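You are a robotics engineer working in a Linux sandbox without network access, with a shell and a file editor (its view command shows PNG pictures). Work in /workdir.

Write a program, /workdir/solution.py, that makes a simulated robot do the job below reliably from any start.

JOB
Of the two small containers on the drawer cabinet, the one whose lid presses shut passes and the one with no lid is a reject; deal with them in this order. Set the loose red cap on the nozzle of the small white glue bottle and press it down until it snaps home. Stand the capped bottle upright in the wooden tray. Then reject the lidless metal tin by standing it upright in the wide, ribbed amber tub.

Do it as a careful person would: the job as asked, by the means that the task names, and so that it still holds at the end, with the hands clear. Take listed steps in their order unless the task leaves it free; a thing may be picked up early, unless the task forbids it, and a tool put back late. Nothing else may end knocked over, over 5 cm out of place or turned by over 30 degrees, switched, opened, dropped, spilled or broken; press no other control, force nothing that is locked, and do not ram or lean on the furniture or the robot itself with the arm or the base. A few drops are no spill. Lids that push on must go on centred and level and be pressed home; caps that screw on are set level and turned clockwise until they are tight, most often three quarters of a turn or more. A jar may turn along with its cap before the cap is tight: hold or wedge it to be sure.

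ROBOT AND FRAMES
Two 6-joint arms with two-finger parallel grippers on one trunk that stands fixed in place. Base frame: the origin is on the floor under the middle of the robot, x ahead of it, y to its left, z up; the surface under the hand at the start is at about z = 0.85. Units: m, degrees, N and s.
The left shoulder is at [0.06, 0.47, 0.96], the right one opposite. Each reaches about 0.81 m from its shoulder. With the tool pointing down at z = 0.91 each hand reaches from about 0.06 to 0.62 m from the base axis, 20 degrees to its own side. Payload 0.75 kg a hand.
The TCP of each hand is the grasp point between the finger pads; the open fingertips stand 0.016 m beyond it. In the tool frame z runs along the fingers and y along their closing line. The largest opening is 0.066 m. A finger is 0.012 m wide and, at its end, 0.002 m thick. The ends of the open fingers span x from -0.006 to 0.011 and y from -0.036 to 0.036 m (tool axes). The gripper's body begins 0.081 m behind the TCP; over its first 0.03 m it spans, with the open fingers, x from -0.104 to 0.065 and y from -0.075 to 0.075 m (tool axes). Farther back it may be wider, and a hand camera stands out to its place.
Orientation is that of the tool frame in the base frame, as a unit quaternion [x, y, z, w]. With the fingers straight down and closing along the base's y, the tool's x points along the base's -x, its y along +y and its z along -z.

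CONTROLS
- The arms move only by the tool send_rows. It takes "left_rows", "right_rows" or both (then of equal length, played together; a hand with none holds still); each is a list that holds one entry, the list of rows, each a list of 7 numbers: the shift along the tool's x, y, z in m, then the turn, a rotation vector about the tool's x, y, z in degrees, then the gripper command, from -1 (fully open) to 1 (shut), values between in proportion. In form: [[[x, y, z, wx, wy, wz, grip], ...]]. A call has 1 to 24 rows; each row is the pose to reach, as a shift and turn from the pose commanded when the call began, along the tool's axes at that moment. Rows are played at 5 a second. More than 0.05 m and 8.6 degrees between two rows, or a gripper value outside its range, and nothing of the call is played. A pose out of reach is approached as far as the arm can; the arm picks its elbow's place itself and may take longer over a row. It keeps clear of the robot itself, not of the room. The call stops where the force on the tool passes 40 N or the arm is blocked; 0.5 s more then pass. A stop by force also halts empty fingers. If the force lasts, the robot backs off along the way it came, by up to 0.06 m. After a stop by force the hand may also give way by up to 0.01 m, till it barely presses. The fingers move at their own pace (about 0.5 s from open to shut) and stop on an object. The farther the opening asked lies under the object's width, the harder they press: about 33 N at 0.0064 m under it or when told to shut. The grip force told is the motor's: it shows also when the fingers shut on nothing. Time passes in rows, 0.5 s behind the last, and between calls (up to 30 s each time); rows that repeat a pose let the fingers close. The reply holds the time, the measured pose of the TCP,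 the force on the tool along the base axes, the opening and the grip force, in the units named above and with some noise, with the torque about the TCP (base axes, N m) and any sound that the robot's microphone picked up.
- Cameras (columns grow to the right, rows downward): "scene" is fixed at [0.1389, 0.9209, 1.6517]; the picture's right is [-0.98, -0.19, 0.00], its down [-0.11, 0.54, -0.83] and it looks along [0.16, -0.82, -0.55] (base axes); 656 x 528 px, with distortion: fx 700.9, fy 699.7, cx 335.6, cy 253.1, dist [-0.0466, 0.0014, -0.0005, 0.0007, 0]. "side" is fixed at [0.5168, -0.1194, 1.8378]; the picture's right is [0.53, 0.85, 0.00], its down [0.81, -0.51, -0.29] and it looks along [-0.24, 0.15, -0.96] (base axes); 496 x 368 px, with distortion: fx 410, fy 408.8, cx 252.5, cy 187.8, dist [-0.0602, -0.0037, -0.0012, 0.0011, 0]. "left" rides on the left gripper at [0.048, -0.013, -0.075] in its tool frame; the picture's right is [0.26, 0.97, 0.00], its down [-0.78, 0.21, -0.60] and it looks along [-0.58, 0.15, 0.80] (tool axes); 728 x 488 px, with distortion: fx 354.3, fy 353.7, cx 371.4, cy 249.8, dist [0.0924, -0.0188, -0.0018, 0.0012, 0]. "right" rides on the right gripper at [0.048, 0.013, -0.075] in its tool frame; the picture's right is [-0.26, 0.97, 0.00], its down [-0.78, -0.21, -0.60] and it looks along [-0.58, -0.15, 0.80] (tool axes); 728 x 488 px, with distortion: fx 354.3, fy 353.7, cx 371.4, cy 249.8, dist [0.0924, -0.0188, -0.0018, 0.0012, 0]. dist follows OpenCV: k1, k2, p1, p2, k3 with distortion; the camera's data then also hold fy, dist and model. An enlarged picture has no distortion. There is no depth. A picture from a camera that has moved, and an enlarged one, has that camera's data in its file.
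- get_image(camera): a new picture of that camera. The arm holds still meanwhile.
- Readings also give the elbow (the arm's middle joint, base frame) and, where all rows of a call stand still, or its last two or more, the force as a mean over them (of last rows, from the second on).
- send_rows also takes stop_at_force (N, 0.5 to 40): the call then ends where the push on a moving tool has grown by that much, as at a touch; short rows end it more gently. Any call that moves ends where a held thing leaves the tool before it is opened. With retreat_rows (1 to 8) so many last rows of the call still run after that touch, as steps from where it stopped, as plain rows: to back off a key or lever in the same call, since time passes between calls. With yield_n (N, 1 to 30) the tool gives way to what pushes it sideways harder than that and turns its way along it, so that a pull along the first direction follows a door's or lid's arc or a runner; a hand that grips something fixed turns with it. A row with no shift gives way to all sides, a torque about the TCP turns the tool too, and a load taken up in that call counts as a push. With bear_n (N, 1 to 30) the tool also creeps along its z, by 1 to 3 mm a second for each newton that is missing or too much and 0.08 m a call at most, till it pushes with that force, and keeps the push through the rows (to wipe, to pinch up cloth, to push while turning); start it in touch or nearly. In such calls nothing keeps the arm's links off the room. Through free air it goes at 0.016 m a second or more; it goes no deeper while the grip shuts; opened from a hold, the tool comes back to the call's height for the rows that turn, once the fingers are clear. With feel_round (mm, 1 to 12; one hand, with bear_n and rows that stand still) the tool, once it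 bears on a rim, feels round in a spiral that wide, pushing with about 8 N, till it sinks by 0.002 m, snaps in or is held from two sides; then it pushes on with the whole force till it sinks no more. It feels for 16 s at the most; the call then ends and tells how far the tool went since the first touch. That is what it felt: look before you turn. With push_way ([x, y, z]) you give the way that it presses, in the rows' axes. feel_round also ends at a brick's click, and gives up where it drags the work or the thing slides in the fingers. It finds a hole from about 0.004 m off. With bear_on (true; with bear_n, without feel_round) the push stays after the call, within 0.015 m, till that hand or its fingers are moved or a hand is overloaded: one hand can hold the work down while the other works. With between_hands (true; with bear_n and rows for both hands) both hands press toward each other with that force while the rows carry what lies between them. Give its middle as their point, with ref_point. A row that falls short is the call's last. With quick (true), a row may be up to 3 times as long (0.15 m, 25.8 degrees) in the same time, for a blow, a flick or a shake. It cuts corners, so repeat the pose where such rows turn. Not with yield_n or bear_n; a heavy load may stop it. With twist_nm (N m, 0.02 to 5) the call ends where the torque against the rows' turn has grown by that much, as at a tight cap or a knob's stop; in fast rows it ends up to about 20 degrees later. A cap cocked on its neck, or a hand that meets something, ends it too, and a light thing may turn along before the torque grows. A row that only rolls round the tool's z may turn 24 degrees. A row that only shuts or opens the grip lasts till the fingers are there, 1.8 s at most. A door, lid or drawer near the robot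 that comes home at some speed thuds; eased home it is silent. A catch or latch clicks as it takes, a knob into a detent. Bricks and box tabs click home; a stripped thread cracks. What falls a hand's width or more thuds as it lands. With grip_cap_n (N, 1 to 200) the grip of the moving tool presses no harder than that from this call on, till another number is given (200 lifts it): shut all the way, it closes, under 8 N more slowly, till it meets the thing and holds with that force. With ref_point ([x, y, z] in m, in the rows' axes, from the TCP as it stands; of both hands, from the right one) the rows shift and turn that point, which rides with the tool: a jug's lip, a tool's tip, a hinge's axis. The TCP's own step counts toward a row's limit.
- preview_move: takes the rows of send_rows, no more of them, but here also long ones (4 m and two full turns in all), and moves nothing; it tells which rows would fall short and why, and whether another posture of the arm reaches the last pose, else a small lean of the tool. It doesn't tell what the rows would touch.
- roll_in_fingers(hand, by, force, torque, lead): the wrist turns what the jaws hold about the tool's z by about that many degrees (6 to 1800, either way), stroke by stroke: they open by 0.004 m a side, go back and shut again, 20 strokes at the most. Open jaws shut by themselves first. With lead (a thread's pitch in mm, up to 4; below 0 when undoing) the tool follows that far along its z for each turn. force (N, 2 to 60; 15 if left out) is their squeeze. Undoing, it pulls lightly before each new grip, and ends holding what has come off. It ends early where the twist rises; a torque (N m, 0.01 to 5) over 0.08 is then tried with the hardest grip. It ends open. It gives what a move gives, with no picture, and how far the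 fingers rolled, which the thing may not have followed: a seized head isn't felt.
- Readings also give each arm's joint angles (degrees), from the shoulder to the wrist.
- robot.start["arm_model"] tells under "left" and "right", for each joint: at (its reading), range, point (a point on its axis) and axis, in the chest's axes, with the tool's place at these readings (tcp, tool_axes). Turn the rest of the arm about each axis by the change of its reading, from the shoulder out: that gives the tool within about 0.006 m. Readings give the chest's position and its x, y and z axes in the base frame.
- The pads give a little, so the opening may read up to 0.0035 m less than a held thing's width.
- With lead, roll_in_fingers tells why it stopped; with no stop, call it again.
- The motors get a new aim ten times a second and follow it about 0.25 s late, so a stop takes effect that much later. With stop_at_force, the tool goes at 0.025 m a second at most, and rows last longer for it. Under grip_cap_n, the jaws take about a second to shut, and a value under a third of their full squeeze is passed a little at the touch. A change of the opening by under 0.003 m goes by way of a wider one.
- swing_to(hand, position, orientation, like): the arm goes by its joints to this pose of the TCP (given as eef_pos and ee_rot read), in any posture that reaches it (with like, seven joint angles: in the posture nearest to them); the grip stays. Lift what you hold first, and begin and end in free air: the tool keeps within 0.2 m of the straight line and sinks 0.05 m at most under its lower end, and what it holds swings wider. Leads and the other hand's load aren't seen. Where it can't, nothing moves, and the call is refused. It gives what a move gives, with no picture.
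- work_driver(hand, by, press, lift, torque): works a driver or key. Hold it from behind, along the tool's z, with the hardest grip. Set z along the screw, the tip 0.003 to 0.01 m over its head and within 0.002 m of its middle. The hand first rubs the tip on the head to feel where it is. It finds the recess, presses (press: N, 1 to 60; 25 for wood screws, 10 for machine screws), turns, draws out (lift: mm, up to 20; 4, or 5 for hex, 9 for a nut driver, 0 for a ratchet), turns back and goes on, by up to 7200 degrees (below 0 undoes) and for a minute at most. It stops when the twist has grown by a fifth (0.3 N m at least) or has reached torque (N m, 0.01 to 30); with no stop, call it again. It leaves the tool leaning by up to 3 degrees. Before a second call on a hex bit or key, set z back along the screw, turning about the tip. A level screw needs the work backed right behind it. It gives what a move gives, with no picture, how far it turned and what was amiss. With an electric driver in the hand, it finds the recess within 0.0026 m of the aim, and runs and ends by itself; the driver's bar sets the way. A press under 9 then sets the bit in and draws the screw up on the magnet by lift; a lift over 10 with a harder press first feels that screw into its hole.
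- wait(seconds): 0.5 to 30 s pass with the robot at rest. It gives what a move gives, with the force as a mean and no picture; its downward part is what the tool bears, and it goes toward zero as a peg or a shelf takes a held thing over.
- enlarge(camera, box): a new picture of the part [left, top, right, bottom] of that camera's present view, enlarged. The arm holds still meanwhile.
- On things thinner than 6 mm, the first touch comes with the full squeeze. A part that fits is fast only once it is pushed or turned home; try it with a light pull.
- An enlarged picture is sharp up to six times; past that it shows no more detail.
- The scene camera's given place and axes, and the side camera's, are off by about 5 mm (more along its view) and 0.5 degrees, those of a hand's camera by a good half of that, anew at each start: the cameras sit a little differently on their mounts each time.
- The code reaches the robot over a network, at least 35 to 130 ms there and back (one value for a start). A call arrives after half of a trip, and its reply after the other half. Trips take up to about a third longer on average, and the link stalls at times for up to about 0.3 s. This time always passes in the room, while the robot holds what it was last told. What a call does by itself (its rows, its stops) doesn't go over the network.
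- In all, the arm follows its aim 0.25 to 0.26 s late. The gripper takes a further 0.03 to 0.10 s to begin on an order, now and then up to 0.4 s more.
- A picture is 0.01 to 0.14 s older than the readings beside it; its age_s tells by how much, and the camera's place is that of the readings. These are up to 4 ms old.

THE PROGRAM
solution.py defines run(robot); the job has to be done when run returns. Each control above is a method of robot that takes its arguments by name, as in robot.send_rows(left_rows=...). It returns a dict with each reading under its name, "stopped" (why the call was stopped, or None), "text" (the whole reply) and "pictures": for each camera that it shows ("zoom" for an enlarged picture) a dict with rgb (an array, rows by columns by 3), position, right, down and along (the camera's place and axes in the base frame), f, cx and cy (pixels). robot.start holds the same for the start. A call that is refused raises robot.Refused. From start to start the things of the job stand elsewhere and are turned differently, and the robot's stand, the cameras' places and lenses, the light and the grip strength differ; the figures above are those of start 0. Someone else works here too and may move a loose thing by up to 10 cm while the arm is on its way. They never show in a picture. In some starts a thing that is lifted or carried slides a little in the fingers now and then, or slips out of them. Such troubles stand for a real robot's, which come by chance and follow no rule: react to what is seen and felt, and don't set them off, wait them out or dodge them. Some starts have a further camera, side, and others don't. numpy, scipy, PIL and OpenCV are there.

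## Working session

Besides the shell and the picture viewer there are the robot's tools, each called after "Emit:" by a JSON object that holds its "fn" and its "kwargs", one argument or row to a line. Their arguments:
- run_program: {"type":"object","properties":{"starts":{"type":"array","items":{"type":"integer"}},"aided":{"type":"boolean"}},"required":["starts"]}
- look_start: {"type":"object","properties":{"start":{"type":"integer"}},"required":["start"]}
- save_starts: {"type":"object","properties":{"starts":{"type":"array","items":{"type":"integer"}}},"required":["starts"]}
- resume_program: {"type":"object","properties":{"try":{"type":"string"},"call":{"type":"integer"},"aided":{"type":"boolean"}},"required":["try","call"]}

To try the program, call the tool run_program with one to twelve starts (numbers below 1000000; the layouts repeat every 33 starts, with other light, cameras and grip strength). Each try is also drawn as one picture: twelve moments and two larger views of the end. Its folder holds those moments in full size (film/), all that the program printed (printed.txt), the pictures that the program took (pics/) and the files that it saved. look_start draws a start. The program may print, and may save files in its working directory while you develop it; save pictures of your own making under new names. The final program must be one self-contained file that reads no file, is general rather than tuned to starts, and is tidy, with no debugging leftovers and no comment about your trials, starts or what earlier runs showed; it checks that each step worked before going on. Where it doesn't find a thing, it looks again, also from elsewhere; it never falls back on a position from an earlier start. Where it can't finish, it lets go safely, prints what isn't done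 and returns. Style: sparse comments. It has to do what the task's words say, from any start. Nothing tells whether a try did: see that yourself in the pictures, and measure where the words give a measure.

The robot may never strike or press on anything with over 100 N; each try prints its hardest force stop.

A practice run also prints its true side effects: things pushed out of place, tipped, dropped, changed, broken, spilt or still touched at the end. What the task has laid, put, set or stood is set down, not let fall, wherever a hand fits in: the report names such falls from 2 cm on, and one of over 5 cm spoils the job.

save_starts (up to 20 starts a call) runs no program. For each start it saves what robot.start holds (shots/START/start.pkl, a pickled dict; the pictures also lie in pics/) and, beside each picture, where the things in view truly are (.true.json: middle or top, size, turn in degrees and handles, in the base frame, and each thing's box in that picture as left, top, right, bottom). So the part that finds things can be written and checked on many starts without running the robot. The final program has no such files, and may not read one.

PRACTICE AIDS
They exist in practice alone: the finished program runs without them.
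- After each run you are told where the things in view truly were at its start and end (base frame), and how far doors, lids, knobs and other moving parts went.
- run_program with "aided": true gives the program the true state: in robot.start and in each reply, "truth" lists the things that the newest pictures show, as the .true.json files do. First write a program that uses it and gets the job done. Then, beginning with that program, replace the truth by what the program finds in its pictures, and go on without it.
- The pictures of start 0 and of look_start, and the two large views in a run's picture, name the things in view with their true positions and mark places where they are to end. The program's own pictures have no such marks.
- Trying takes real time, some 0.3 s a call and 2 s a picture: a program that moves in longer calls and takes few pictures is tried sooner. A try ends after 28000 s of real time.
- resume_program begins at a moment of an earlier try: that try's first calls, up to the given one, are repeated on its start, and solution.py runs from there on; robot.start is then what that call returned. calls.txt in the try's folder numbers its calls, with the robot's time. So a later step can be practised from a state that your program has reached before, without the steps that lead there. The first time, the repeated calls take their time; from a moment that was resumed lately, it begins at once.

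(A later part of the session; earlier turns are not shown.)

```bash
cd /workdir; cat src/i_job.py
```

```text
# ---------------------------------------------------------------- finding things

class Lookout:
    def __init__(self, rig, plan):
        self.rig, self.plan = rig, plan

    def survey(self):
        rig = self.rig
        views = {camera: View(rig.robot.start["pictures"][name]) for name, camera in rig.cameras.items()}
        for camera, view in views.items():
            if camera.arm:
                rig.calibrate(camera, view)
                camera.arm.anchor()
            rig.masked(view, camera)
        scene = rig.cameras["scene"]
        rig.bench = find_bench(views[scene])
        for thing in rig.things:
            fit = rig.seek(views[scene], scene, thing, rig.bench, BENCH_HALF, attitudes_of(thing.shape, False))
            if fit.credit > 0.3:
                rig.adopt(views[scene], scene, thing, fit)
        for camera, view in views.items():
            for thing in rig.known():
                if camera is not scene and rig.in_sight(view, camera, thing):
                    rig.confirm(view, camera, thing)
        for camera in views:
            for tilt in (15, 0, 30):
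                if camera.arm and not camera.calibrated:
                    self.plan.travel(camera.arm, Pose([0.33, -0.2 * SIDE[camera.name], 1.1], pointing(0, tilt)))
                    view = rig.view(camera)
                    view.open = view.frame
                    rig.calibrate(camera, view)

    def visit(self, point, farther=False, **wishes):
        """Take an empty hand's camera to a place from which it sees the point; gives that camera, or None."""
        rig, plan = self.rig, self.plan
        for arm in sorted(rig.arms.values(), key=lambda arm: np.linalg.norm(shoulder(arm.hand) - point), reverse=farther):
            if not plan.load(arm):
                plan.make_way(arm)
                if tool := plan.lookout(arm, point, **wishes):
                    plan.travel(arm, tool)
                    return rig.cameras[arm.hand]

    def viewpoints(self, point, roam):
        """The cameras as they stand, then the empty hands taken to places from which they see more."""
        rig = self.rig
        yield from rig.cameras.values()
        places = [point, *(box.middle for box in (rig.tub, rig.tray) if box.local),
                  *(rig.bench + block((-0.17, 0.02), (0.19, 0, -0.19), (0,)))]
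        for place in places if roam else ():
            if camera := self.visit(np.r_[place[:2], TABLE + 0.03], distances=(0.34, 0.4)):
                yield camera
                yield rig.cameras["scene"]

    def spot(self, view, camera, thing, middle, spread, lying):
        """Search this picture for the thing, and take what an enlarged one bears out."""
        rig = self.rig
        fit = rig.seek(view, camera, thing, middle, spread, attitudes_of(thing.shape, lying))
        if fit.credit > 0.3:
            rig.put(thing, fit.pose, 0.01)
            closer = rig.view(camera, [thing])
            fit = rig.seek(closer, camera, thing, fit.pose(thing.pivot), 0.02, [thing.pose.R])
            if fit.support > 0.6 and fit.credit > 0.35:
                rig.adopt(closer, camera, thing, fit)
                if not (lying or thing.fallen) or self.inspect(thing):
                    return True
            thing.local = None
        return False

    def inspect(self, thing):
        """See from close by and from elsewhere how a fallen thing rests; says whether that has become clear."""
        rig, shape = self.rig, thing.shape
        for farther in (False, True):
            near = self.visit(thing.middle, farther, tilts=(15, 0, 30, -15), ignored=[thing], axis=thing.pose.axis)
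            views = {camera: rig.view(camera, [thing]) for camera in rig.cameras.values()
                     if camera is near or rig.would_see(camera, thing, 0.5)}
            fits = max(({camera: rig.seek(view, camera, thing, thing.middle, 0.025, attitudes_of(shape, lying))
                         for camera, view in views.items()} for lying in (False, True)),
                       key=lambda fits: sum(fit.credit for fit in fits.values()))
            found = [camera for camera, fit in fits.items() if fit.support > 0.6 and fit.credit > 0.25]
            if not found:
                return False
            best = max(found, key=lambda camera: fits[camera].support + 0.2 * (camera is near))
            rig.adopt(views[best], best, thing, fits[best])
            there = [best] + [camera for camera in views if camera is not best and rig.confirm(views[camera], camera, thing)]
            if len(there) < min(len(views), 2):
                return False
            if shape not in MOUTH or self.tell_ends(thing, [views[camera] for camera in there]):
                return True
        return thing.upright

    def tell_ends(self, thing, views):
        """Turn the thing's model so that its mouth, which has a sharp rim, is where the pictures show it."""
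        shape, pose, votes = thing.shape, thing.pose, 0.0
        for view in views:
            for way, height in ((-1, 0.0), (1, shape.height)):
                if 0.22 < way * unit(view.pose.p - pose(height * UP)) @ pose.axis < 0.8:
                    sharpness = rim_sharpness(view, shape, pose, height, self.rig.others(thing))
                    self.rig.note("end", way * pose.axis, way * unit(view.pose.p - pose(height * UP)) @ pose.axis, sharpness, view.f)
                    if sharpness is not None:
                        votes += way * MOUTH[shape] * np.clip(np.log(sharpness / 0.13 + 1e-3), -0.7, 0.7)
        if votes < -0.3:
            thing.local = pose * Pose(shape.height * UP, rot_y(np.pi))
        return abs(votes) > 0.3

    def locate(self, thing, roam=True):
        """Search for a thing that is not where it was; says whether it is found."""
        rig = self.rig
        rig.lose(thing)
        everywhere = (rig.bench, BENCH_HALF + 0.12)
        areas = [everywhere] if thing.last is None else [(thing.last, 0.13), everywhere]
        for count, camera in enumerate(self.viewpoints(areas[0][0], roam)):
            view = rig.view(camera)
            may_lie = thing not in (rig.tub, rig.tray) and (thing.fallen or count >= len(rig.cameras))
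            for area in areas if roam else areas[:1]:
                if any(self.spot(view, camera, thing, *area, lying) for lying in (False, True)[:1 + may_lie]):
                    return True
        return False

    def verify(self, thing, first=None):
        """Whether a camera shows the thing where it is expected; None if none has it in sight."""
        rig, verdict = self.rig, None
        for camera in sorted(rig.cameras.values(), key=lambda camera: camera is not first):
            if rig.would_see(camera, thing):
                if rig.look(camera, [thing]).get(thing):
                    return True
                verdict = False
        return verdict

    def expect(self, thing, first=None):
        if self.verify(thing, first) is False:
            if not thing.arm:
                self.rig.lose(thing)
            raise Trouble(f"the {thing.shape.name} is not where it was")

    def keep_track(self, camera):
        """Look over everything in sight, and find again what has been moved."""
        rig = self.rig
        for thing, there in rig.look(camera).items():
            if not there and not thing.arm and not self.verify(thing, camera):
                old, plain = thing.pose, any(rig.would_see(c, thing, 0.7) for c in rig.cameras.values())
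                if not self.locate(thing, roam=False):
                    if plain:
                        raise Trouble(f"the {thing.shape.name} is not where it was")
                    rig.put(thing, old, 0.02)


# ---------------------------------------------------------------- handling things

class Hands:
    def __init__(self, rig, plan, eyes):
        self.rig, self.plan, self.eyes = rig, plan, eyes

    def inside(self, thing, box, drop=0.0):
        step = 0.035 if box.shape is TRAY else 0.01
        offsets = [p for p in block(*[np.arange(-3, 4) * step] * 2, (0,)) if box.shape.margin(p) > thing.shape.radius + 0.012]
        spots = [(0.002 * np.linalg.norm(p) / step, Pose(box.pose(p + (box.shape.floor + drop) * UP))) for p in offsets]
        return Aim(spots, 0.028 + box.shape.height - box.shape.floor - drop, 12)

    def free_spots(self, thing, attitudes=(np.eye(3),), drop=0.0):
        """Clear places on the bench, the roomiest and nearest first."""
        rig, shape, spots = self.rig, thing.shape, []
        for R in attitudes:
            for x, y, z in rig.bench + block(np.arange(-0.21, 0.03, 0.03), np.arange(-0.24, 0.25, 0.03), (0,)):
                middle = np.array([x, y, z + drop + rest_height(shape, R)])
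                spot = Pose(middle - R @ thing.pivot, R)
                hull = spot(shape.hull())
                room = min(other.distance(pose.inv()(hull)).min() for other, pose in rig.others(thing))
                if room > 0.012 and rig.on_bench(hull).min() > 0.025:
                    spots.append((0.02 * np.linalg.norm(middle - thing.middle) + 0.25 * max(0.06 - room, 0), spot))
        return sorted(spots, key=lambda spot: spot[0])

    def pick(self, thing, arm, grip, stance):
        rig, plan, eyes, camera = self.rig, self.plan, self.eyes, self.rig.cameras[arm.hand]
        planned = thing.pose

        def goal(back):
            tool = stance.turned(align(planned.axis, thing.pose.axis), planned.p).shifted(thing.pose.p - planned.p)
            return tool.shifted(back * way_out(tool))

        plan.make_way(arm)
        if abs(arm.opening - FULL_OPEN) > 0.003:
            arm.set_opening(FULL_OPEN)
        for back in (0.13, 0.06):
            plan.travel(arm, goal(back))
            eyes.keep_track(camera)
            eyes.expect(thing, camera)
            if np.linalg.norm(thing.pose.p - planned.p) > 0.025:
                raise Trouble(f"the {thing.shape.name} has been moved")
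        arm.set_opening(grip.opening)
        for back, within in ((0.025, 0.003), (0, 0.001)):
            if plan.clearance(arm, goal(0), grip.opening, [thing]) < 0:
                raise Trouble(f"there is no room at the {thing.shape.name}")
            for _ in range(4):
                plan.settle(arm, goal(back), within)
                eyes.expect(thing, camera)
                if arm.tool.gap(goal(back))[0] < 1.8 * within:
                    break
        arm.set_opening(0, grip_cap_n=grip.squeeze)
        rig.note("grip", arm.opening, grip.width, arm.squeeze)
        if not max(grip.width - 0.005, 0.0009) < arm.opening < grip.width + 0.004:
            raise Trouble(f"the grip on the {thing.shape.name} has failed")
        rig.take(thing, arm)
        plan.slide(arm, arm.tool.shifted(0.02 * UP), 0.006, learn=False)
        eyes.expect(thing, camera)

    def way_to(self, thing, aims):
        """The first aim that the held thing can reach, with the stance there."""
        for aim in aims:
            worth, stance = self.plan.stance(thing.arm, thing, thing.local, thing.arm.opening + 0.016, aim)
            self.rig.note("way_to", worth)
            if stance:
                return aim, stance
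        return None, None

    def holding(self, thing, stance, pose):
        """The tool pose, headed like the stance, that has the held thing's foot and axis as in this pose."""
        now = stance * thing.local
        return stance.turned(align(now.axis, pose.axis), now.p).shifted(pose.p - now.p)

    def set_down(self, thing, aims, box=None):
        """Set the held thing down at the first aim that it can reach; aims is called anew as things move."""
        plan, eyes, arm = self.plan, self.eyes, thing.arm
        camera = self.rig.cameras[arm.hand]
        plan.make_way(arm)
        for count in range(5):
            aim, stance = self.way_to(thing, aims())
            if not stance:
                raise Trouble(f"there is no way to set the {thing.shape.name} down")
            spot = stance * thing.local
            goal = lambda height: self.holding(thing, stance, spot.shifted(height * UP))
            if count and np.linalg.norm((thing.pose.p - spot.p)[:2]) < 0.012 and arm.tool.gap(stance)[1] < 30:
                break
            plan.travel(arm, goal(aim.rise))
            eyes.expect(thing, camera)
            eyes.keep_track(camera)
            if box:
                eyes.expect(box, camera)
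        for height in (aim.rise - 0.008, 0.012):
            plan.slide(arm, goal(height))
            eyes.expect(thing, camera)
        self.touch_down(thing, goal)

    def touch_down(self, thing, goal):
        """Lower the thing till the arm is held up by it or the hand has no more room, and let go."""
        arm, rig = thing.arm, self.rig
        try:
            for depth in (0.002, 0.005, 0.009, 0.013, 0.018, 0.024, 0.03):
                if depth > 0.002 and self.plan.clearance(arm, goal(-depth), arm.opening, [thing]) < -0.001:
                    break
                self.plan.slide(arm, goal(-depth), 0.005, learn=False)
                rig.note("down", depth, (arm.tool.p - goal(0).p) * 1e3, arm.force)
                if depth > 0.002 and arm.tool.p[2] - goal(-depth).p[2] > 0.002:
                    break
        except Stopped:
            if arm.tool.p[2] - goal(0).p[2] > 0.003:
                raise
        self.release(thing)

    def release(self, thing):
        arm, pose = thing.arm, thing.pose
        arm.set_opening(arm.opening + 0.016, grip_cap_n=200)
        self.rig.put(thing, pose, 0.008)
        thing.fallen = False
        self.plan.slide(arm, arm.tool.shifted(0.05 * way_out(arm.tool)), learn=False)

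    def put_aside(self, thing):
        self.set_down(thing, lambda: (Aim(self.free_spots(thing, attitudes, drop)[:24], 0.028) for drop in (0, 0.008, 0.016)
                                      for attitudes in ([np.eye(3)], attitudes_of(BOTTLE, True)[::6])))

    def shift(self, thing, serves, attitudes=(np.eye(3),)):
        """Move a thing to a clear place on the bench from which the job can go on; says whether there is one."""
        here, good = thing.local, []
        for R in attitudes:
            spots = self.free_spots(thing, [R])
            for cost, spot in spots[:2] + spots[2:34:8]:
                thing.local = spot
                good += [(cost, spot)] if serves() else []
                thing.local = here
            if choice := good and self.plan.choose(thing, Aim(good, 0.028)):
                self.pick(thing, *choice)
                self.set_down(thing, lambda: [Aim(good, 0.028)])
                return True
        return False

    def stand_up(self, thing):
        """Stand a fallen thing on the bench, or else lay it with its top toward the robot, so that the next try can."""
        standing = lambda: Aim(self.free_spots(thing)[:40:4], 0.028)
        choose = lambda: self.plan.choose(thing, standing())
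        if choice := choose():
            self.pick(thing, *choice)
            self.set_down(thing, lambda: [standing()])
        elif not self.shift(thing, choose, [pointing(yaw, 90) for yaw in (135, 225, 180)]):
            raise Trouble(f"there is no way to stand the {thing.shape.name} up")

    def fetch(self, thing, choose):
        """Pick the thing in the way that choose gives, or else stand it up or move it; says whether it is held."""
        if choice := choose():
            self.pick(thing, *choice)
        elif not thing.upright:
            self.stand_up(thing)
        elif not self.shift(thing, choose):
            raise Trouble(f"there is no way to bring the {thing.shape.name} to its place")
        return bool(thing.arm)


# ---------------------------------------------------------------- the job

class Job:
    def __init__(self, robot):
        self.rig = Rig(robot)
        self.plan = Planner(self.rig)
        self.eyes = Lookout(self.rig, self.plan)
        self.hands = Hands(self.rig, self.plan, self.eyes)
        self.cappings = 0

    def seat(self):
        """Where the cap's mouth is in the bottle's frame."""
        return self.rig.bottle.pose.inv()(self.rig.cap.pose.p)

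    def nozzle(self):
        return Aim([(0, Pose(self.rig.bottle.pose([0, 0, SEAT])))], 0.05, meant=[self.rig.bottle])

    def watch_capping(self, arm):
        rig, own, seen = self.rig, self.rig.cameras[arm.hand], False
        self.eyes.expect(rig.cap, own)
        for camera in rig.cameras.values():
            if camera.name != "side" and rig.would_see(camera, rig.bottle):
                seen |= rig.look(camera, [rig.bottle] + [rig.cap] * (camera is not own)).get(rig.bottle, False)
        rig.note("seat", self.seat() * 1e3, angle(rig.cap.pose.axis, UP))
        if not seen:
            self.eyes.expect(rig.bottle, own)

    def fetch_cap(self):
        rig, hands = self.rig, self.hands
        choose = lambda: self.plan.choose(rig.cap, self.nozzle())
        capping = lambda: any(self.plan.stance(arm, rig.cap, grip.held, grip.opening, self.nozzle(), 0.004)[1]
                              for grip in standing_grips(CAP) for arm in rig.arms.values())
        if not rig.bottle.upright:
            hands.stand_up(rig.bottle)
        elif capping():
            hands.fetch(rig.cap, choose)
        elif not hands.shift(rig.bottle, capping):
            raise Trouble("there is no way to the nozzle")

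    def cap_bottle(self):
        rig, plan, eyes, hands = self.rig, self.plan, self.eyes, self.hands
        cap, bottle = rig.cap, rig.bottle
        if not cap.arm:
            return self.fetch_cap()
        arm, helper, aimed = cap.arm, rig.other(cap.arm), bottle.pose.p
        stance = bottle.upright and hands.way_to(cap, [self.nozzle()])[1]
        if not stance:
            return hands.put_aside(cap)
        if self.cappings >= 2:
            return self.begin_anew()
        goal = lambda height: hands.holding(cap, stance, Pose(bottle.pose([0, 0, height])))

        def steady():
            if np.linalg.norm(bottle.pose.p - aimed) > 0.025 or not bottle.upright:
                raise Trouble("the bottle has been moved")

        plan.make_way(arm)
        plan.travel(arm, goal(BOTTLE.height + 0.035))
        eyes.keep_track(rig.cameras[arm.hand])
        steady()
        tool = plan.lookout(helper, bottle.pose([0, 0, 0.075]), tilts=(35, 20, 45), ignored=[bottle, cap])
        if tool:
            plan.travel(helper, tool)
            eyes.keep_track(rig.cameras[helper.hand])
        self.watch_capping(arm)
        for _ in range(5):
            steady()
            plan.settle(arm, goal(BOTTLE.height + 0.007), 0.0018)
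            self.watch_capping(arm)
            if np.linalg.norm(self.seat()[:2]) < 0.003 and angle(cap.pose.axis, UP) < 1.8:
                break
        self.cappings += 1
        for _ in range(3):
            steady()
            if self.thread(arm):
                break
            self.watch_capping(arm)
        else:
            raise Trouble("the cap does not go over the nozzle")
        rig.heard = ""
        try:
            self.press(arm, goal)
        finally:
            if "snap" in rig.heard:
                self.join(arm)
        self.pull(arm)

    def begin_anew(self):
        """A cap that will not go on is held otherwise than it seems: put it down, to be looked at afresh."""
        self.hands.put_aside(self.rig.cap)
        self.rig.lose(self.rig.cap)
        self.rig.cap.fallen, self.cappings = True, 0

    def left_on_nozzle(self):
        """Whether a cap that has left the fingers sits on the nozzle."""
        rig = self.rig
        rig.cap.local = rig.bottle.pose * Pose((SEAT + 0.002) * UP)
        rig.filter.reset(rig.cap.slot, freedom(0.003, 3))
        if not self.eyes.verify(rig.cap) or np.linalg.norm(self.seat()[:2]) > 0.005:
            rig.cap.local = None
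        return bool(rig.cap.local)

    def thread(self, arm):
        """Centre the cap just over the nozzle's tip and lower it; says whether it has passed the tip."""
        cap, bottle, hover = self.rig.cap, self.rig.bottle, BOTTLE.height + 0.005
        for _ in range(12):
            if np.linalg.norm(self.seat()[:2]) < 0.0007 and abs(self.seat()[2] - hover) < 0.003:
                break
            arm.nudge(cap.pose.p, bottle.pose(hover * UP) - cap.pose.p)
            self.rig.note("nudge", self.seat() * 1e3, angle(cap.pose.axis, UP))
        arm.nudge(cap.pose.p, (BOTTLE.height - 0.008 - self.seat()[2]) * UP, learn=False)
        self.rig.note("thread", self.seat() * 1e3, angle(cap.pose.axis, UP))
        if self.seat()[2] < BOTTLE.height - 0.004:
            return True
        arm.nudge(cap.pose.p, (hover + 0.002 - self.seat()[2]) * UP)
        return False

    def press(self, arm, goal):
        """Lower the cap to its seat, then bear on it harder and harder till it snaps."""
        rig = self.rig
        for height in (SEAT + 0.006, SEAT - 0.002):
            self.plan.slide(arm, goal(height), 0.004, learn=False)
            rig.note("press", height, self.seat() * 1e3, arm.force, rig.heard)
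            if "snap" in rig.heard or self.seat()[2] > height + 0.005:
                return
        for force in (3, 6, 10, 15):
            arm.follow([goal(min(self.seat()[2], SEAT) - 0.002)], 0.004, push=-force * UP)
            rig.note("press", force, self.seat() * 1e3, arm.force, rig.heard)
            if "snap" in rig.heard or abs(self.seat()[2] - SEAT + 0.001) > 0.005 or np.linalg.norm(self.seat()[:2]) > 0.003:
                return

    def hang(self, arm):
        """Take the bottle as hanging from the held cap."""
        rig = self.rig
        rig.bottle.local, rig.bottle.arm = rig.cap.local * Pose((0, 0, -SEAT)), arm
        rig.filter.reset(rig.bottle.slot, freedom(0.002, 2))

    def join(self, arm):
        rig = self.rig
        self.hang(arm)
        rig.bottle.reshape(CAPPED)
        rig.things.remove(rig.cap)

    def pull(self, arm):
        """Lift the cap; if it is home the bottle comes along."""
        rig, bottle = self.rig, self.rig.bottle
        self.plan.slide(arm, arm.tool.shifted(0.028 * UP), 0.005, learn=False)
        if bottle.shape is not CAPPED:
            if self.eyes.verify(bottle, rig.cameras[arm.hand]) is not False and self.seat()[2] > SEAT + 0.012:
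                raise Trouble("the cap has not snapped home")
            resting = bottle.pose
            self.hang(arm)
            if not self.eyes.verify(bottle, rig.cameras[arm.hand]) or self.seat()[2] > SEAT + 0.006:
                rig.put(bottle, resting, 0.005)
                raise Trouble("the cap has not snapped home")
            self.join(arm)
        self.eyes.expect(bottle, rig.cameras[arm.hand])

    def deliver(self, thing, box):
        hands = self.hands
        aims = lambda: [hands.inside(thing, box, drop) for drop in (0, 0.008, 0.016)]
        choose = lambda: next(filter(None, (self.plan.choose(thing, aim) for aim in aims())), None)
        if thing.arm and not hands.way_to(thing, aims()[:1])[1]:
            hands.put_aside(thing)
        elif thing.arm or hands.fetch(thing, choose):
            hands.set_down(thing, aims, box)
            self.eyes.expect(thing)

    def stands_in(self, thing, box):
        return (thing.local and box.local and not thing.arm and not thing.fallen and thing.upright
                and box.shape.margin(box.pose.inv()(thing.pose.p)) > 0.7 * thing.shape.radius)

    def to_do(self):
        rig = self.rig
        steps = [("the cap is not on the bottle", rig.bottle.shape is CAPPED, self.cap_bottle),
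                 ("the bottle is not in the tray", self.stands_in(rig.bottle, rig.tray), lambda: self.deliver(rig.bottle, rig.tray)),
                 ("the tin is not in the tub", self.stands_in(rig.tin, rig.tub), lambda: self.deliver(rig.tin, rig.tub))]
        return [(lack, step) for lack, done, step in steps if not done]

    def recover(self):
        """Get the hands clear of whatever they do not hold."""
        rig, plan = self.rig, self.plan
        rig.call("wait", seconds=2)
        for arm in rig.arms.values():
            for thing in plan.load(arm):
                if arm.opening < 0.0009 or not self.eyes.verify(thing, rig.cameras[arm.hand]):
                    rig.lose(thing)
            if not plan.load(arm) and arm.grip == 1:
                arm.set_opening(arm.opening + 0.018, grip_cap_n=200)
            if arm.tool.p[2] < 1.0:
                plan.slide(arm, arm.tool.shifted(0.04 * (UP if plan.load(arm) else way_out(arm.tool))), learn=False)

    def withdraw(self):
        for arm in self.rig.arms.values():
            for thing in self.plan.load(arm):
                self.hands.put_aside(thing)
        for arm in self.rig.arms.values():
            self.plan.make_way(arm)

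    def advance(self):
        """Take the next step; says whether the job is seen to be done."""
        rig = self.rig
        for thing in rig.things:
            if not (thing.local or thing is rig.cap and self.left_on_nozzle() or self.eyes.locate(thing)):
                raise Trouble(f"the {thing.shape.name} is not to be found")
        if self.to_do():
            self.to_do()[0][1]()
            return False
        self.withdraw()
        for thing in rig.things:
            self.eyes.expect(thing)
        return not self.to_do()

    def persist(self, step, tries):
        """Repeat a step till it is done, recovering from troubles, unless one of them keeps coming back."""
        troubles, troubled = [], False
        for _ in range(tries):
            try:
                if troubled:
                    troubled = False
                    self.recover()
                if step() is not False:
                    return True
            except (Trouble, self.rig.robot.Refused) as trouble:
                print("Trouble:", trouble)
                troubles, troubled = troubles + [str(trouble)], True
                if troubles.count(str(trouble)) > 4:
                    break
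        return False

    def do(self):
        self.persist(self.eyes.survey, 3)
        if not self.persist(self.advance, 40):
            self.persist(lambda: (self.recover(), self.withdraw()), 4)
            for lack in [lack for lack, _ in self.to_do()] or ["the result could not be checked"]:
                print("Not done:", lack)


def run(robot):
    Job(robot).do()
```

```bash
cd /workdir; cat src/f_arm.py src/g_rig.py
```

```text
# ---------------------------------------------------------------- moving an arm

class Arm:
    """Moves in true poses: the read joints plus offsets, then shifted. Each joint is led by its friction."""
    ERROR = np.diag([1.0, 0.7, 0.8, 3.0, 2.0, 4.0, 0.004, 0.004, 0.004]) ** 2
    STIFFNESS = np.array([0.9, 2.6, 3.5, 0.18, 0.65, 0.18])
    PLAY = np.array([0.05, 0.06, 0.09, 0.2, 0.12, 0.25])

    def __init__(self, rig, hand, slot):
        self.rig, self.hand, self.slot = rig, hand, slot
        self.offsets, self.shift, self.trim = np.zeros(6), np.zeros(3), np.zeros((2, 6))
        self.joints, self.command, self.grip = None, None, -1.0

    @property
    def tool(self):
        return forward(self.hand, self.joints + self.offsets)[0].shifted(self.shift)

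    @property
    def middle(self):
        return self.tool.p

    def motion(self, point):
        M = np.zeros((6, STATE))
        M[:, self.slot] = np.c_[jacobian(self.hand, self.joints + self.offsets, point - self.shift), np.eye(6, 3)]
        return M

    def correct(self, step):
        self.offsets, self.shift = self.offsets + step[:6], self.shift + step[6:]

    def read(self, reply):
        joints, place = np.delete(reply[self.hand + "_joint angles"], 2), np.array(reply[self.hand + "_eef_pos"])
        J = jacobian(self.hand, joints, place)[:3]
        self.moved_to(joints + J.T @ np.linalg.solve(J @ J.T + 4e-6 * np.eye(3), place - forward(self.hand, joints)[0].p))
        self.opening, self.squeeze = reply[self.hand + "_gripper_width"], reply[self.hand + "_finger_force"]
        self.force = np.array(reply.get(self.hand + "_mean force", reply[self.hand + "_force"]))

    def moved_to(self, joints):
        if self.joints is not None:
            way = np.abs(joints - self.joints)
            turning = (0.008 * way + 0.004 * way.max() + 0.08 * ramp(way, 0.15, 1.0)) * [0.6, 0.8, 0.8, 1.6, 1.4, 2.0]
            shifting = np.full(3, (0.04 * way.max() + 0.3 * ramp(way.max(), 0.15, 3.0)) * MM)
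            self.rig.filter.loosen(self.slot, np.diag(np.r_[turning, shifting]) ** 2)
        self.joints = joints

    def joints_for(self, tool):
        joints = inverse(self.hand, tool.shifted(-self.shift))
        if joints is None:
            raise Trouble("a pose is out of reach")
        return joints - self.offsets

    def lead(self, joints, way):
        """How far the command must run ahead of each joint that moves this way (-1 to 1; 0 holds it)."""
        out = np.linalg.norm((forward(self.hand, joints)[2] - shoulder(self.hand))[:2])
        low = np.array([-0.08, -0.08 - 5.2 * out, -0.78, -0.2, -0.38, -0.22])
        high = np.array([0.1, -0.18, 0.02, 0.2, 0.25, 0.25])
        return (high + low) / 2 + self.trim[0] + way * ((high - low) / 2 + self.trim[1])

    def send(self, commands, **options):
        """Play joint commands as rows; says why the last call stopped, if it did."""
        poses = [self.command]
        for joints in commands:
            last, pose = poses[-1], forward(self.hand, joints)[0]
            shift, rotation = last.gap(pose)
            n = int(max(shift / 0.045, rotation / 8)) + 1
            poses += [last.toward(pose, k / n) for k in range(1, n)] + [pose]
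        for first in range(1, len(poses), 24):
            chunk = poses[first:first + 24]
            steps = [self.command.inv() * pose for pose in chunk]
            rows = [[*step.p.tolist(), *np.degrees(rotvec(step.R)).tolist(), self.grip] for step in steps]
            reply = self.rig.call("send_rows", **{self.hand + "_rows": [rows]}, **options)
            self.command = chunk[-1]
            if reply["stopped"]:
                return reply["stopped"]

    def anchor(self):
        """Make the commanded pose known again; the hand must be in free air."""
        self.command = forward(self.hand, self.joints + self.lead(self.joints, 0))[0]
        self.rig.call("swing_to", hand=self.hand, position=self.command.p.tolist(),
                      orientation=Rotation.from_matrix(self.command.R).as_quat().tolist())

    def follow(self, path, pace, learn=False, push=np.zeros(3)):
        """Ease along a path of true poses at about pace metres a row, and come to rest at its end, pushing thus."""
        track = np.vstack([self.joints] + [self.joints_for(tool) for tool in path])
        poses = [forward(self.hand, joints)[0] for joints in track]
        steps = [max(shift, rotation * 0.004) for shift, rotation in map(Pose.gap, poses, poses[1:])]
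        along = np.r_[0, np.cumsum(np.maximum(steps, 0.002 * np.abs(np.diff(track, axis=0)).max(1) + 1e-7))]
        n = int(np.ceil(along[-1] / pace)) + 1
        at = lambda s: np.array([np.interp(s * along[-1], along, track[:, j]) for j in range(6)]).T
        t = np.arange(n + 1) / n
        s = t * t * (3 - 2 * t)
        rows, ways = at(s), np.clip((at(s + 0.02) - at(s - 0.02)) / 0.04 / self.PLAY, -1, 1)
        ways[0] *= 0.7
        bend = np.degrees(push @ self.motion(path[-1].p)[:3, self.slot][:, :6]) / self.STIFFNESS
        commands = [joints + self.lead(joints, way) + bend for joints, way in zip(rows, ways)]
        stopped = self.send(commands + commands[-1:] * 2 + [rows[-1] + self.lead(rows[-1], 0) + bend])
        if stopped:
            self.anchor()
            raise Stopped(stopped)
        if learn:
            short = np.clip(rows[-1] - self.joints, -0.4, 0.4)
            self.trim = np.clip(self.trim + [0.45 * short, 0.12 * short * ways[-1]], [[-0.9], [-0.06]], [[0.9], [0.3]])

    def nudge(self, point, shift, learn=True):
        """Shift a point that rides with the tool a little, by the three big joints alone, which do it most finely."""
        R = rot_z(np.radians(bearing(self.hand, point)))
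        shift = R @ np.where(np.abs(shift @ R) > [0.0004, 0.0004, 0.0015], shift @ R, 0)
        step = np.r_[np.linalg.solve(self.motion(point)[:3, self.slot][:, :3], shift), 0, 0, 0]
        self.follow([forward(self.hand, self.joints + self.offsets + step)[0].shifted(self.shift)], 0.004, learn)

    def set_opening(self, opening, **options):
        self.grip = float(np.clip(1 - 2 * opening / FULL_OPEN, -1, 1))
        self.rig.call("send_rows", **{self.hand + "_rows": [[[0.0] * 6 + [self.grip]] * 3]}, **options)


def straight(start, goal):
    shift, rotation = start.gap(goal)
    n = int(max(shift / 0.012, rotation / 4)) + 1
    return [start.toward(goal, (k + 1) / n) for k in range(n)]


# ---------------------------------------------------------------- looking

class Rig:
    """The robot with its cameras, and all that is known about the things."""

    def __init__(self, robot):
        self.robot, self.filter, self.heard, self.bench = robot, Filter(), "", BENCH
        slots = iter(SLOTS)
        self.arms = {hand: Arm(self, hand, next(slots)) for hand in SIDE}
        self.things = [Thing(next(slots), shape) for shape in (TUB, TRAY, TIN, BOTTLE, CAP)]
        self.tub, self.tray, self.tin, self.bottle, self.cap = self.things
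        for arm in self.arms.values():
            arm.read(robot.start)
            self.filter.reset(arm.slot, Arm.ERROR)
        pictures = robot.start["pictures"]
        self.cameras = {name: Camera(next(slots), name, pictures[name], self.arms.get(name))
                        for name in ("scene", "side", "left", "right") if name in pictures}
        for camera in self.cameras.values():
            self.filter.reset(camera.slot, freedom(0.004, 0.3) if camera.arm else freedom(0.007, 0.5))

    def call(self, control, **arguments):
        reply = getattr(self.robot, control)(**arguments)
        self.heard += reply.get("heard") or ""
        if not reply.get("pictures"):
            for arm in self.arms.values():
                arm.read(reply)
        return reply

    def view(self, camera, things=()):
        """A new picture, enlarged round the things if any, placed as well as is known and with the robot masked."""
        if things:
            camera.lens.pose = camera.pose
            box = camera.lens.box_round(np.vstack([self.surroundings(camera, thing) for thing in things]))
            picture = self.call("enlarge", camera=camera.name, box=box)["pictures"]["zoom"]
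        else:
            picture = self.call("get_image", camera=camera.name)["pictures"][camera.name]
        view = View(picture, camera.lens.wood)
        if camera.arm:
            joints = inverse(camera.name, view.pose * camera.told.inv(), camera.arm.joints)
            if joints is not None and np.abs(joints - camera.arm.joints).max() < 1:
                camera.arm.moved_to(joints)
        return self.masked(view, camera)

    def surroundings(self, camera, thing):
        margin = 0.003 + 2 * self.blur(camera, thing)
        hull = thing.pose(thing.shape.hull())
        return np.vstack([hull + margin * way for way in np.vstack([camera.pose.R.T[:2], -camera.pose.R.T[:2]])])

    def masked(self, view, camera):
        view.pose, view.open = camera.pose, view.frame
        for arm in self.arms.values():
            parts = arm.tool(hand_parts(arm.hand, arm.opening))
            for part in parts[:2] if arm is camera.arm else parts:
                view.hide(part, 0.0005 + min(1.5 * self.blur(camera, arm), 0.003))
            if arm is not camera.arm:
                for centre, radius in zip(*arm_balls(arm.hand, arm.joints + arm.offsets)):
                    view.hide(centre + block(*[(-0.55 * radius, 0.55 * radius)] * 3), 0)
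        return view

    def calibrate(self, camera, view):
        """Place a hand's camera by how it sees its own open fingers."""
        fit = find_fingers(view, camera.arm.tool, camera.arm.opening)
        camera.calibrated = fit.support > 0.93
        if camera.calibrated:
            camera.local = fit.pose.inv() * view.pose
            self.filter.reset(camera.slot, freedom(0.0004, 0.2))

    def other(self, arm):
        return self.arms["left" if arm.hand == "right" else "right"]

    def known(self):
        return [thing for thing in self.things if thing.local]

    def others(self, thing):
        return [(t.shape, t.pose) for t in self.known() if t is not thing]

    def relation(self, camera, thing):
        return thing.motion(thing.middle) - camera.motion(thing.middle)

    def blur(self, camera, thing):
        """How far across the camera's view the thing may be from where it is expected."""
        across = camera.pose.R[:, :2].T
        return np.sqrt(np.linalg.eigvalsh(self.filter.doubt(across @ self.relation(camera, thing)[:3])).max())

    def in_sight(self, view, camera, thing, share=0.22):
        held = thing.arm and thing.arm is camera.arm
        return outline(view, thing.shape, thing.pose, self.others(thing))[3] > (0.5 if held else 1) * share

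    def would_see(self, camera, thing, share=0.22):
        return self.in_sight(self.masked(camera.lens, camera), camera, thing, share)

    def learn(self, H, miss, noise):
        step = self.filter.update(H, miss, noise)
        for body in [*self.arms.values(), *self.cameras.values(), *self.known()]:
            body.correct(step[body.slot])

    def absorb(self, view, camera, thing, fit):
        self.learn(self.relation(camera, thing), *measurement(view, thing, fit))
        self.masked(view, camera)

    def slack(self, camera, thing):
        """The covariance of what may have slipped unnoticed between the camera and the thing."""
        slack = Filter()
        slack.loosen(thing.slot, thing.play)
        for arm in {camera.arm, thing.arm} - {None} if camera.arm is not thing.arm else ():
            slack.loosen(arm.slot, Arm.ERROR / 2)
        return slack.spread

    def surprise(self, view, camera, thing, fit, slack=0):
        miss, noise = measurement(view, thing, fit)
        H = self.relation(camera, thing)
        spread = H @ (self.filter.spread + slack * self.slack(camera, thing)) @ H.T + noise
        return np.sqrt(miss @ np.linalg.solve(spread, miss))

    def confirm(self, view, camera, thing):
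        """Fit the thing near where it is expected; says whether it is there."""
        shape, pose, others = thing.shape, thing.pose, self.others(thing)
        off = self.blur(camera, thing)
        doubt = 4 * self.filter.doubt(self.relation(camera, thing)) + freedom(0.002, 1.5)
        fit = refine(view, shape, pose, doubt, min(2 * off + 0.001, 0.3 * shape.radius + 0.001), others)
        fit.colour = colour_scores(view, shape, likeness(view, shape), fit.pose.p[None], fit.pose.R, 0.1)[0]
        surprise = lambda fit, slack=0: self.surprise(view, camera, thing, fit, slack) if fit.support else np.inf
        judge = lambda fit: fit.merit * (1 - 0.4 * ramp(surprise(fit), 2, 7))
        sure = fit.support > 0.78 and surprise(fit) < 3
        if not sure:
            found = search(view, shape, thing.middle, 3 * off + 0.004 + 0.3 * shape.radius, [pose.R], doubt, others,
                           view.pose.R[:, :2].T, judge)
            fit = max(fit, found, key=judge)
        self.trace(view, camera, thing, fit)
        if not sure and (fit.support < 0.45 or fit.colour < 0.12):
            return False
        if fit.support < 0.62 + 0.18 * ramp(surprise(fit), 2.5, 6):
            return surprise(fit) < 4
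        for slack in (0.002, 0.02, 0.1, 0.3, 1, 3):
            if surprise(fit, slack) < (2.5 if slack < 3 else 4):
                self.filter.spread += slack * self.slack(camera, thing)
                self.absorb(view, camera, thing, fit)
                return True
        return False

    def trace(self, *a):
        pass

    def note(self, *a):
        pass

    def look(self, camera, things=()):
        """Confirm these things in an enlarged picture, or all in a whole one; says for each in sight if it is there."""
        view = self.view(camera, things)
        return {thing: self.confirm(view, camera, thing) for thing in things or self.known()
                if self.in_sight(view, camera, thing)}

    def on_bench(self, points):
        """How far points lie within the edges of the cabinet's top."""
        return (BENCH_HALF - np.abs(points - self.bench)[..., :2]).min(-1)

    def off_neighbour(self, points):
        """How far points are from the space over the next table, where tall things stand."""
        corner = self.bench + [0.08 - BENCH_HALF[0], BENCH_HALF[1] + 0.1, 0.2]
        return np.linalg.norm(np.maximum((points - corner) * [-1, -1, 1], 0), axis=-1)

    def floor(self, thing, point):
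        """The height of what the thing would rest on at this point."""
        for box in (self.tub, self.tray):
            if box.local and thing not in (self.tub, self.tray) and box.shape.margin(box.pose.inv()(point)) > 0:
                return TABLE + box.shape.floor
        return TABLE

    def put(self, thing, pose, sigma):
        """Take the thing as resting in the pose nearest to this one, give or take sigma metres."""
        middle, shape = pose(thing.pivot), thing.shape
        if lies(pose.R):
            R = pointing(np.degrees(np.arctan2(pose.axis[1], pose.axis[0])), 90)
            doubt = freedom([sigma, sigma, 0.1 * shape.radius], [3, 3, 10])
        else:
            R = align(pose.axis, np.sign(pose.axis[2]) * UP) @ pose.R
            doubt = freedom([sigma, sigma, 0.0003], [0.1, 0.1, 10])
        middle[2] = self.floor(thing, middle) + rest_height(shape, R)
        thing.local, thing.arm = Pose(middle - R @ thing.pivot, R), None
        self.filter.reset(thing.slot, doubt)

    def take(self, thing, arm):
        """From now on the thing rides with the arm."""
        relative = np.kron(np.eye(2), arm.tool.R.T) @ (thing.motion(thing.middle) - arm.motion(thing.middle))
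        self.filter.redefine(thing.slot, relative)
        self.filter.loosen(thing.slot, freedom([0.0007, 0.002, 0.0007], [3, 0.7, 3]))
        thing.local, thing.arm = arm.tool.inv() * thing.pose, arm
        if thing.shape is CAP or not thing.upright:
            H = np.zeros((2, STATE))
            H[0, thing.slot][1], H[1, thing.slot][3:] = 1, np.cross(thing.local.axis, [0, 1, 0])
            self.learn(H, -np.array([thing.local(thing.pivot)[1], thing.local.axis[1]]), np.diag([0.0004, 0.008]) ** 2)

    def lose(self, thing):
        if thing.local:
            thing.fallen |= bool(thing.arm)
            thing.last, thing.local, thing.arm = thing.middle, None, None

    def seek(self, view, camera, thing, middle, spread, attitudes):
        """Search the bench top round this point for the thing; a lying one may have rolled onto the next table."""
        lying = lies(attitudes[0])
        low = np.maximum(middle[:2] - spread, self.bench[:2] - BENCH_HALF - 0.01)
        high = np.minimum(middle[:2] + spread, self.bench[:2] + BENCH_HALF + [0.01, 0.12 if lying else 0.01])
        lean = 3 if camera.arm or lying else 0.3
        doubt = freedom([0.02, 0.02, 0.012 if camera.arm else 0.004], [lean, lean, 10])
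        middle = np.r_[(low + high) / 2, TABLE + rest_height(thing.shape, attitudes[0])]
        if np.max(spread) < 0.05:
            middle[2] += self.floor(thing, middle) - TABLE
        fit = search(view, thing.shape, middle, np.maximum((high - low) / 2, 0.01), attitudes, doubt, self.others(thing))
        self.trace(view, camera, thing, fit)
        return fit

    def adopt(self, view, camera, thing, fit):
        self.put(thing, fit.pose, 0.05)
        self.absorb(view, camera, thing, fit)
```

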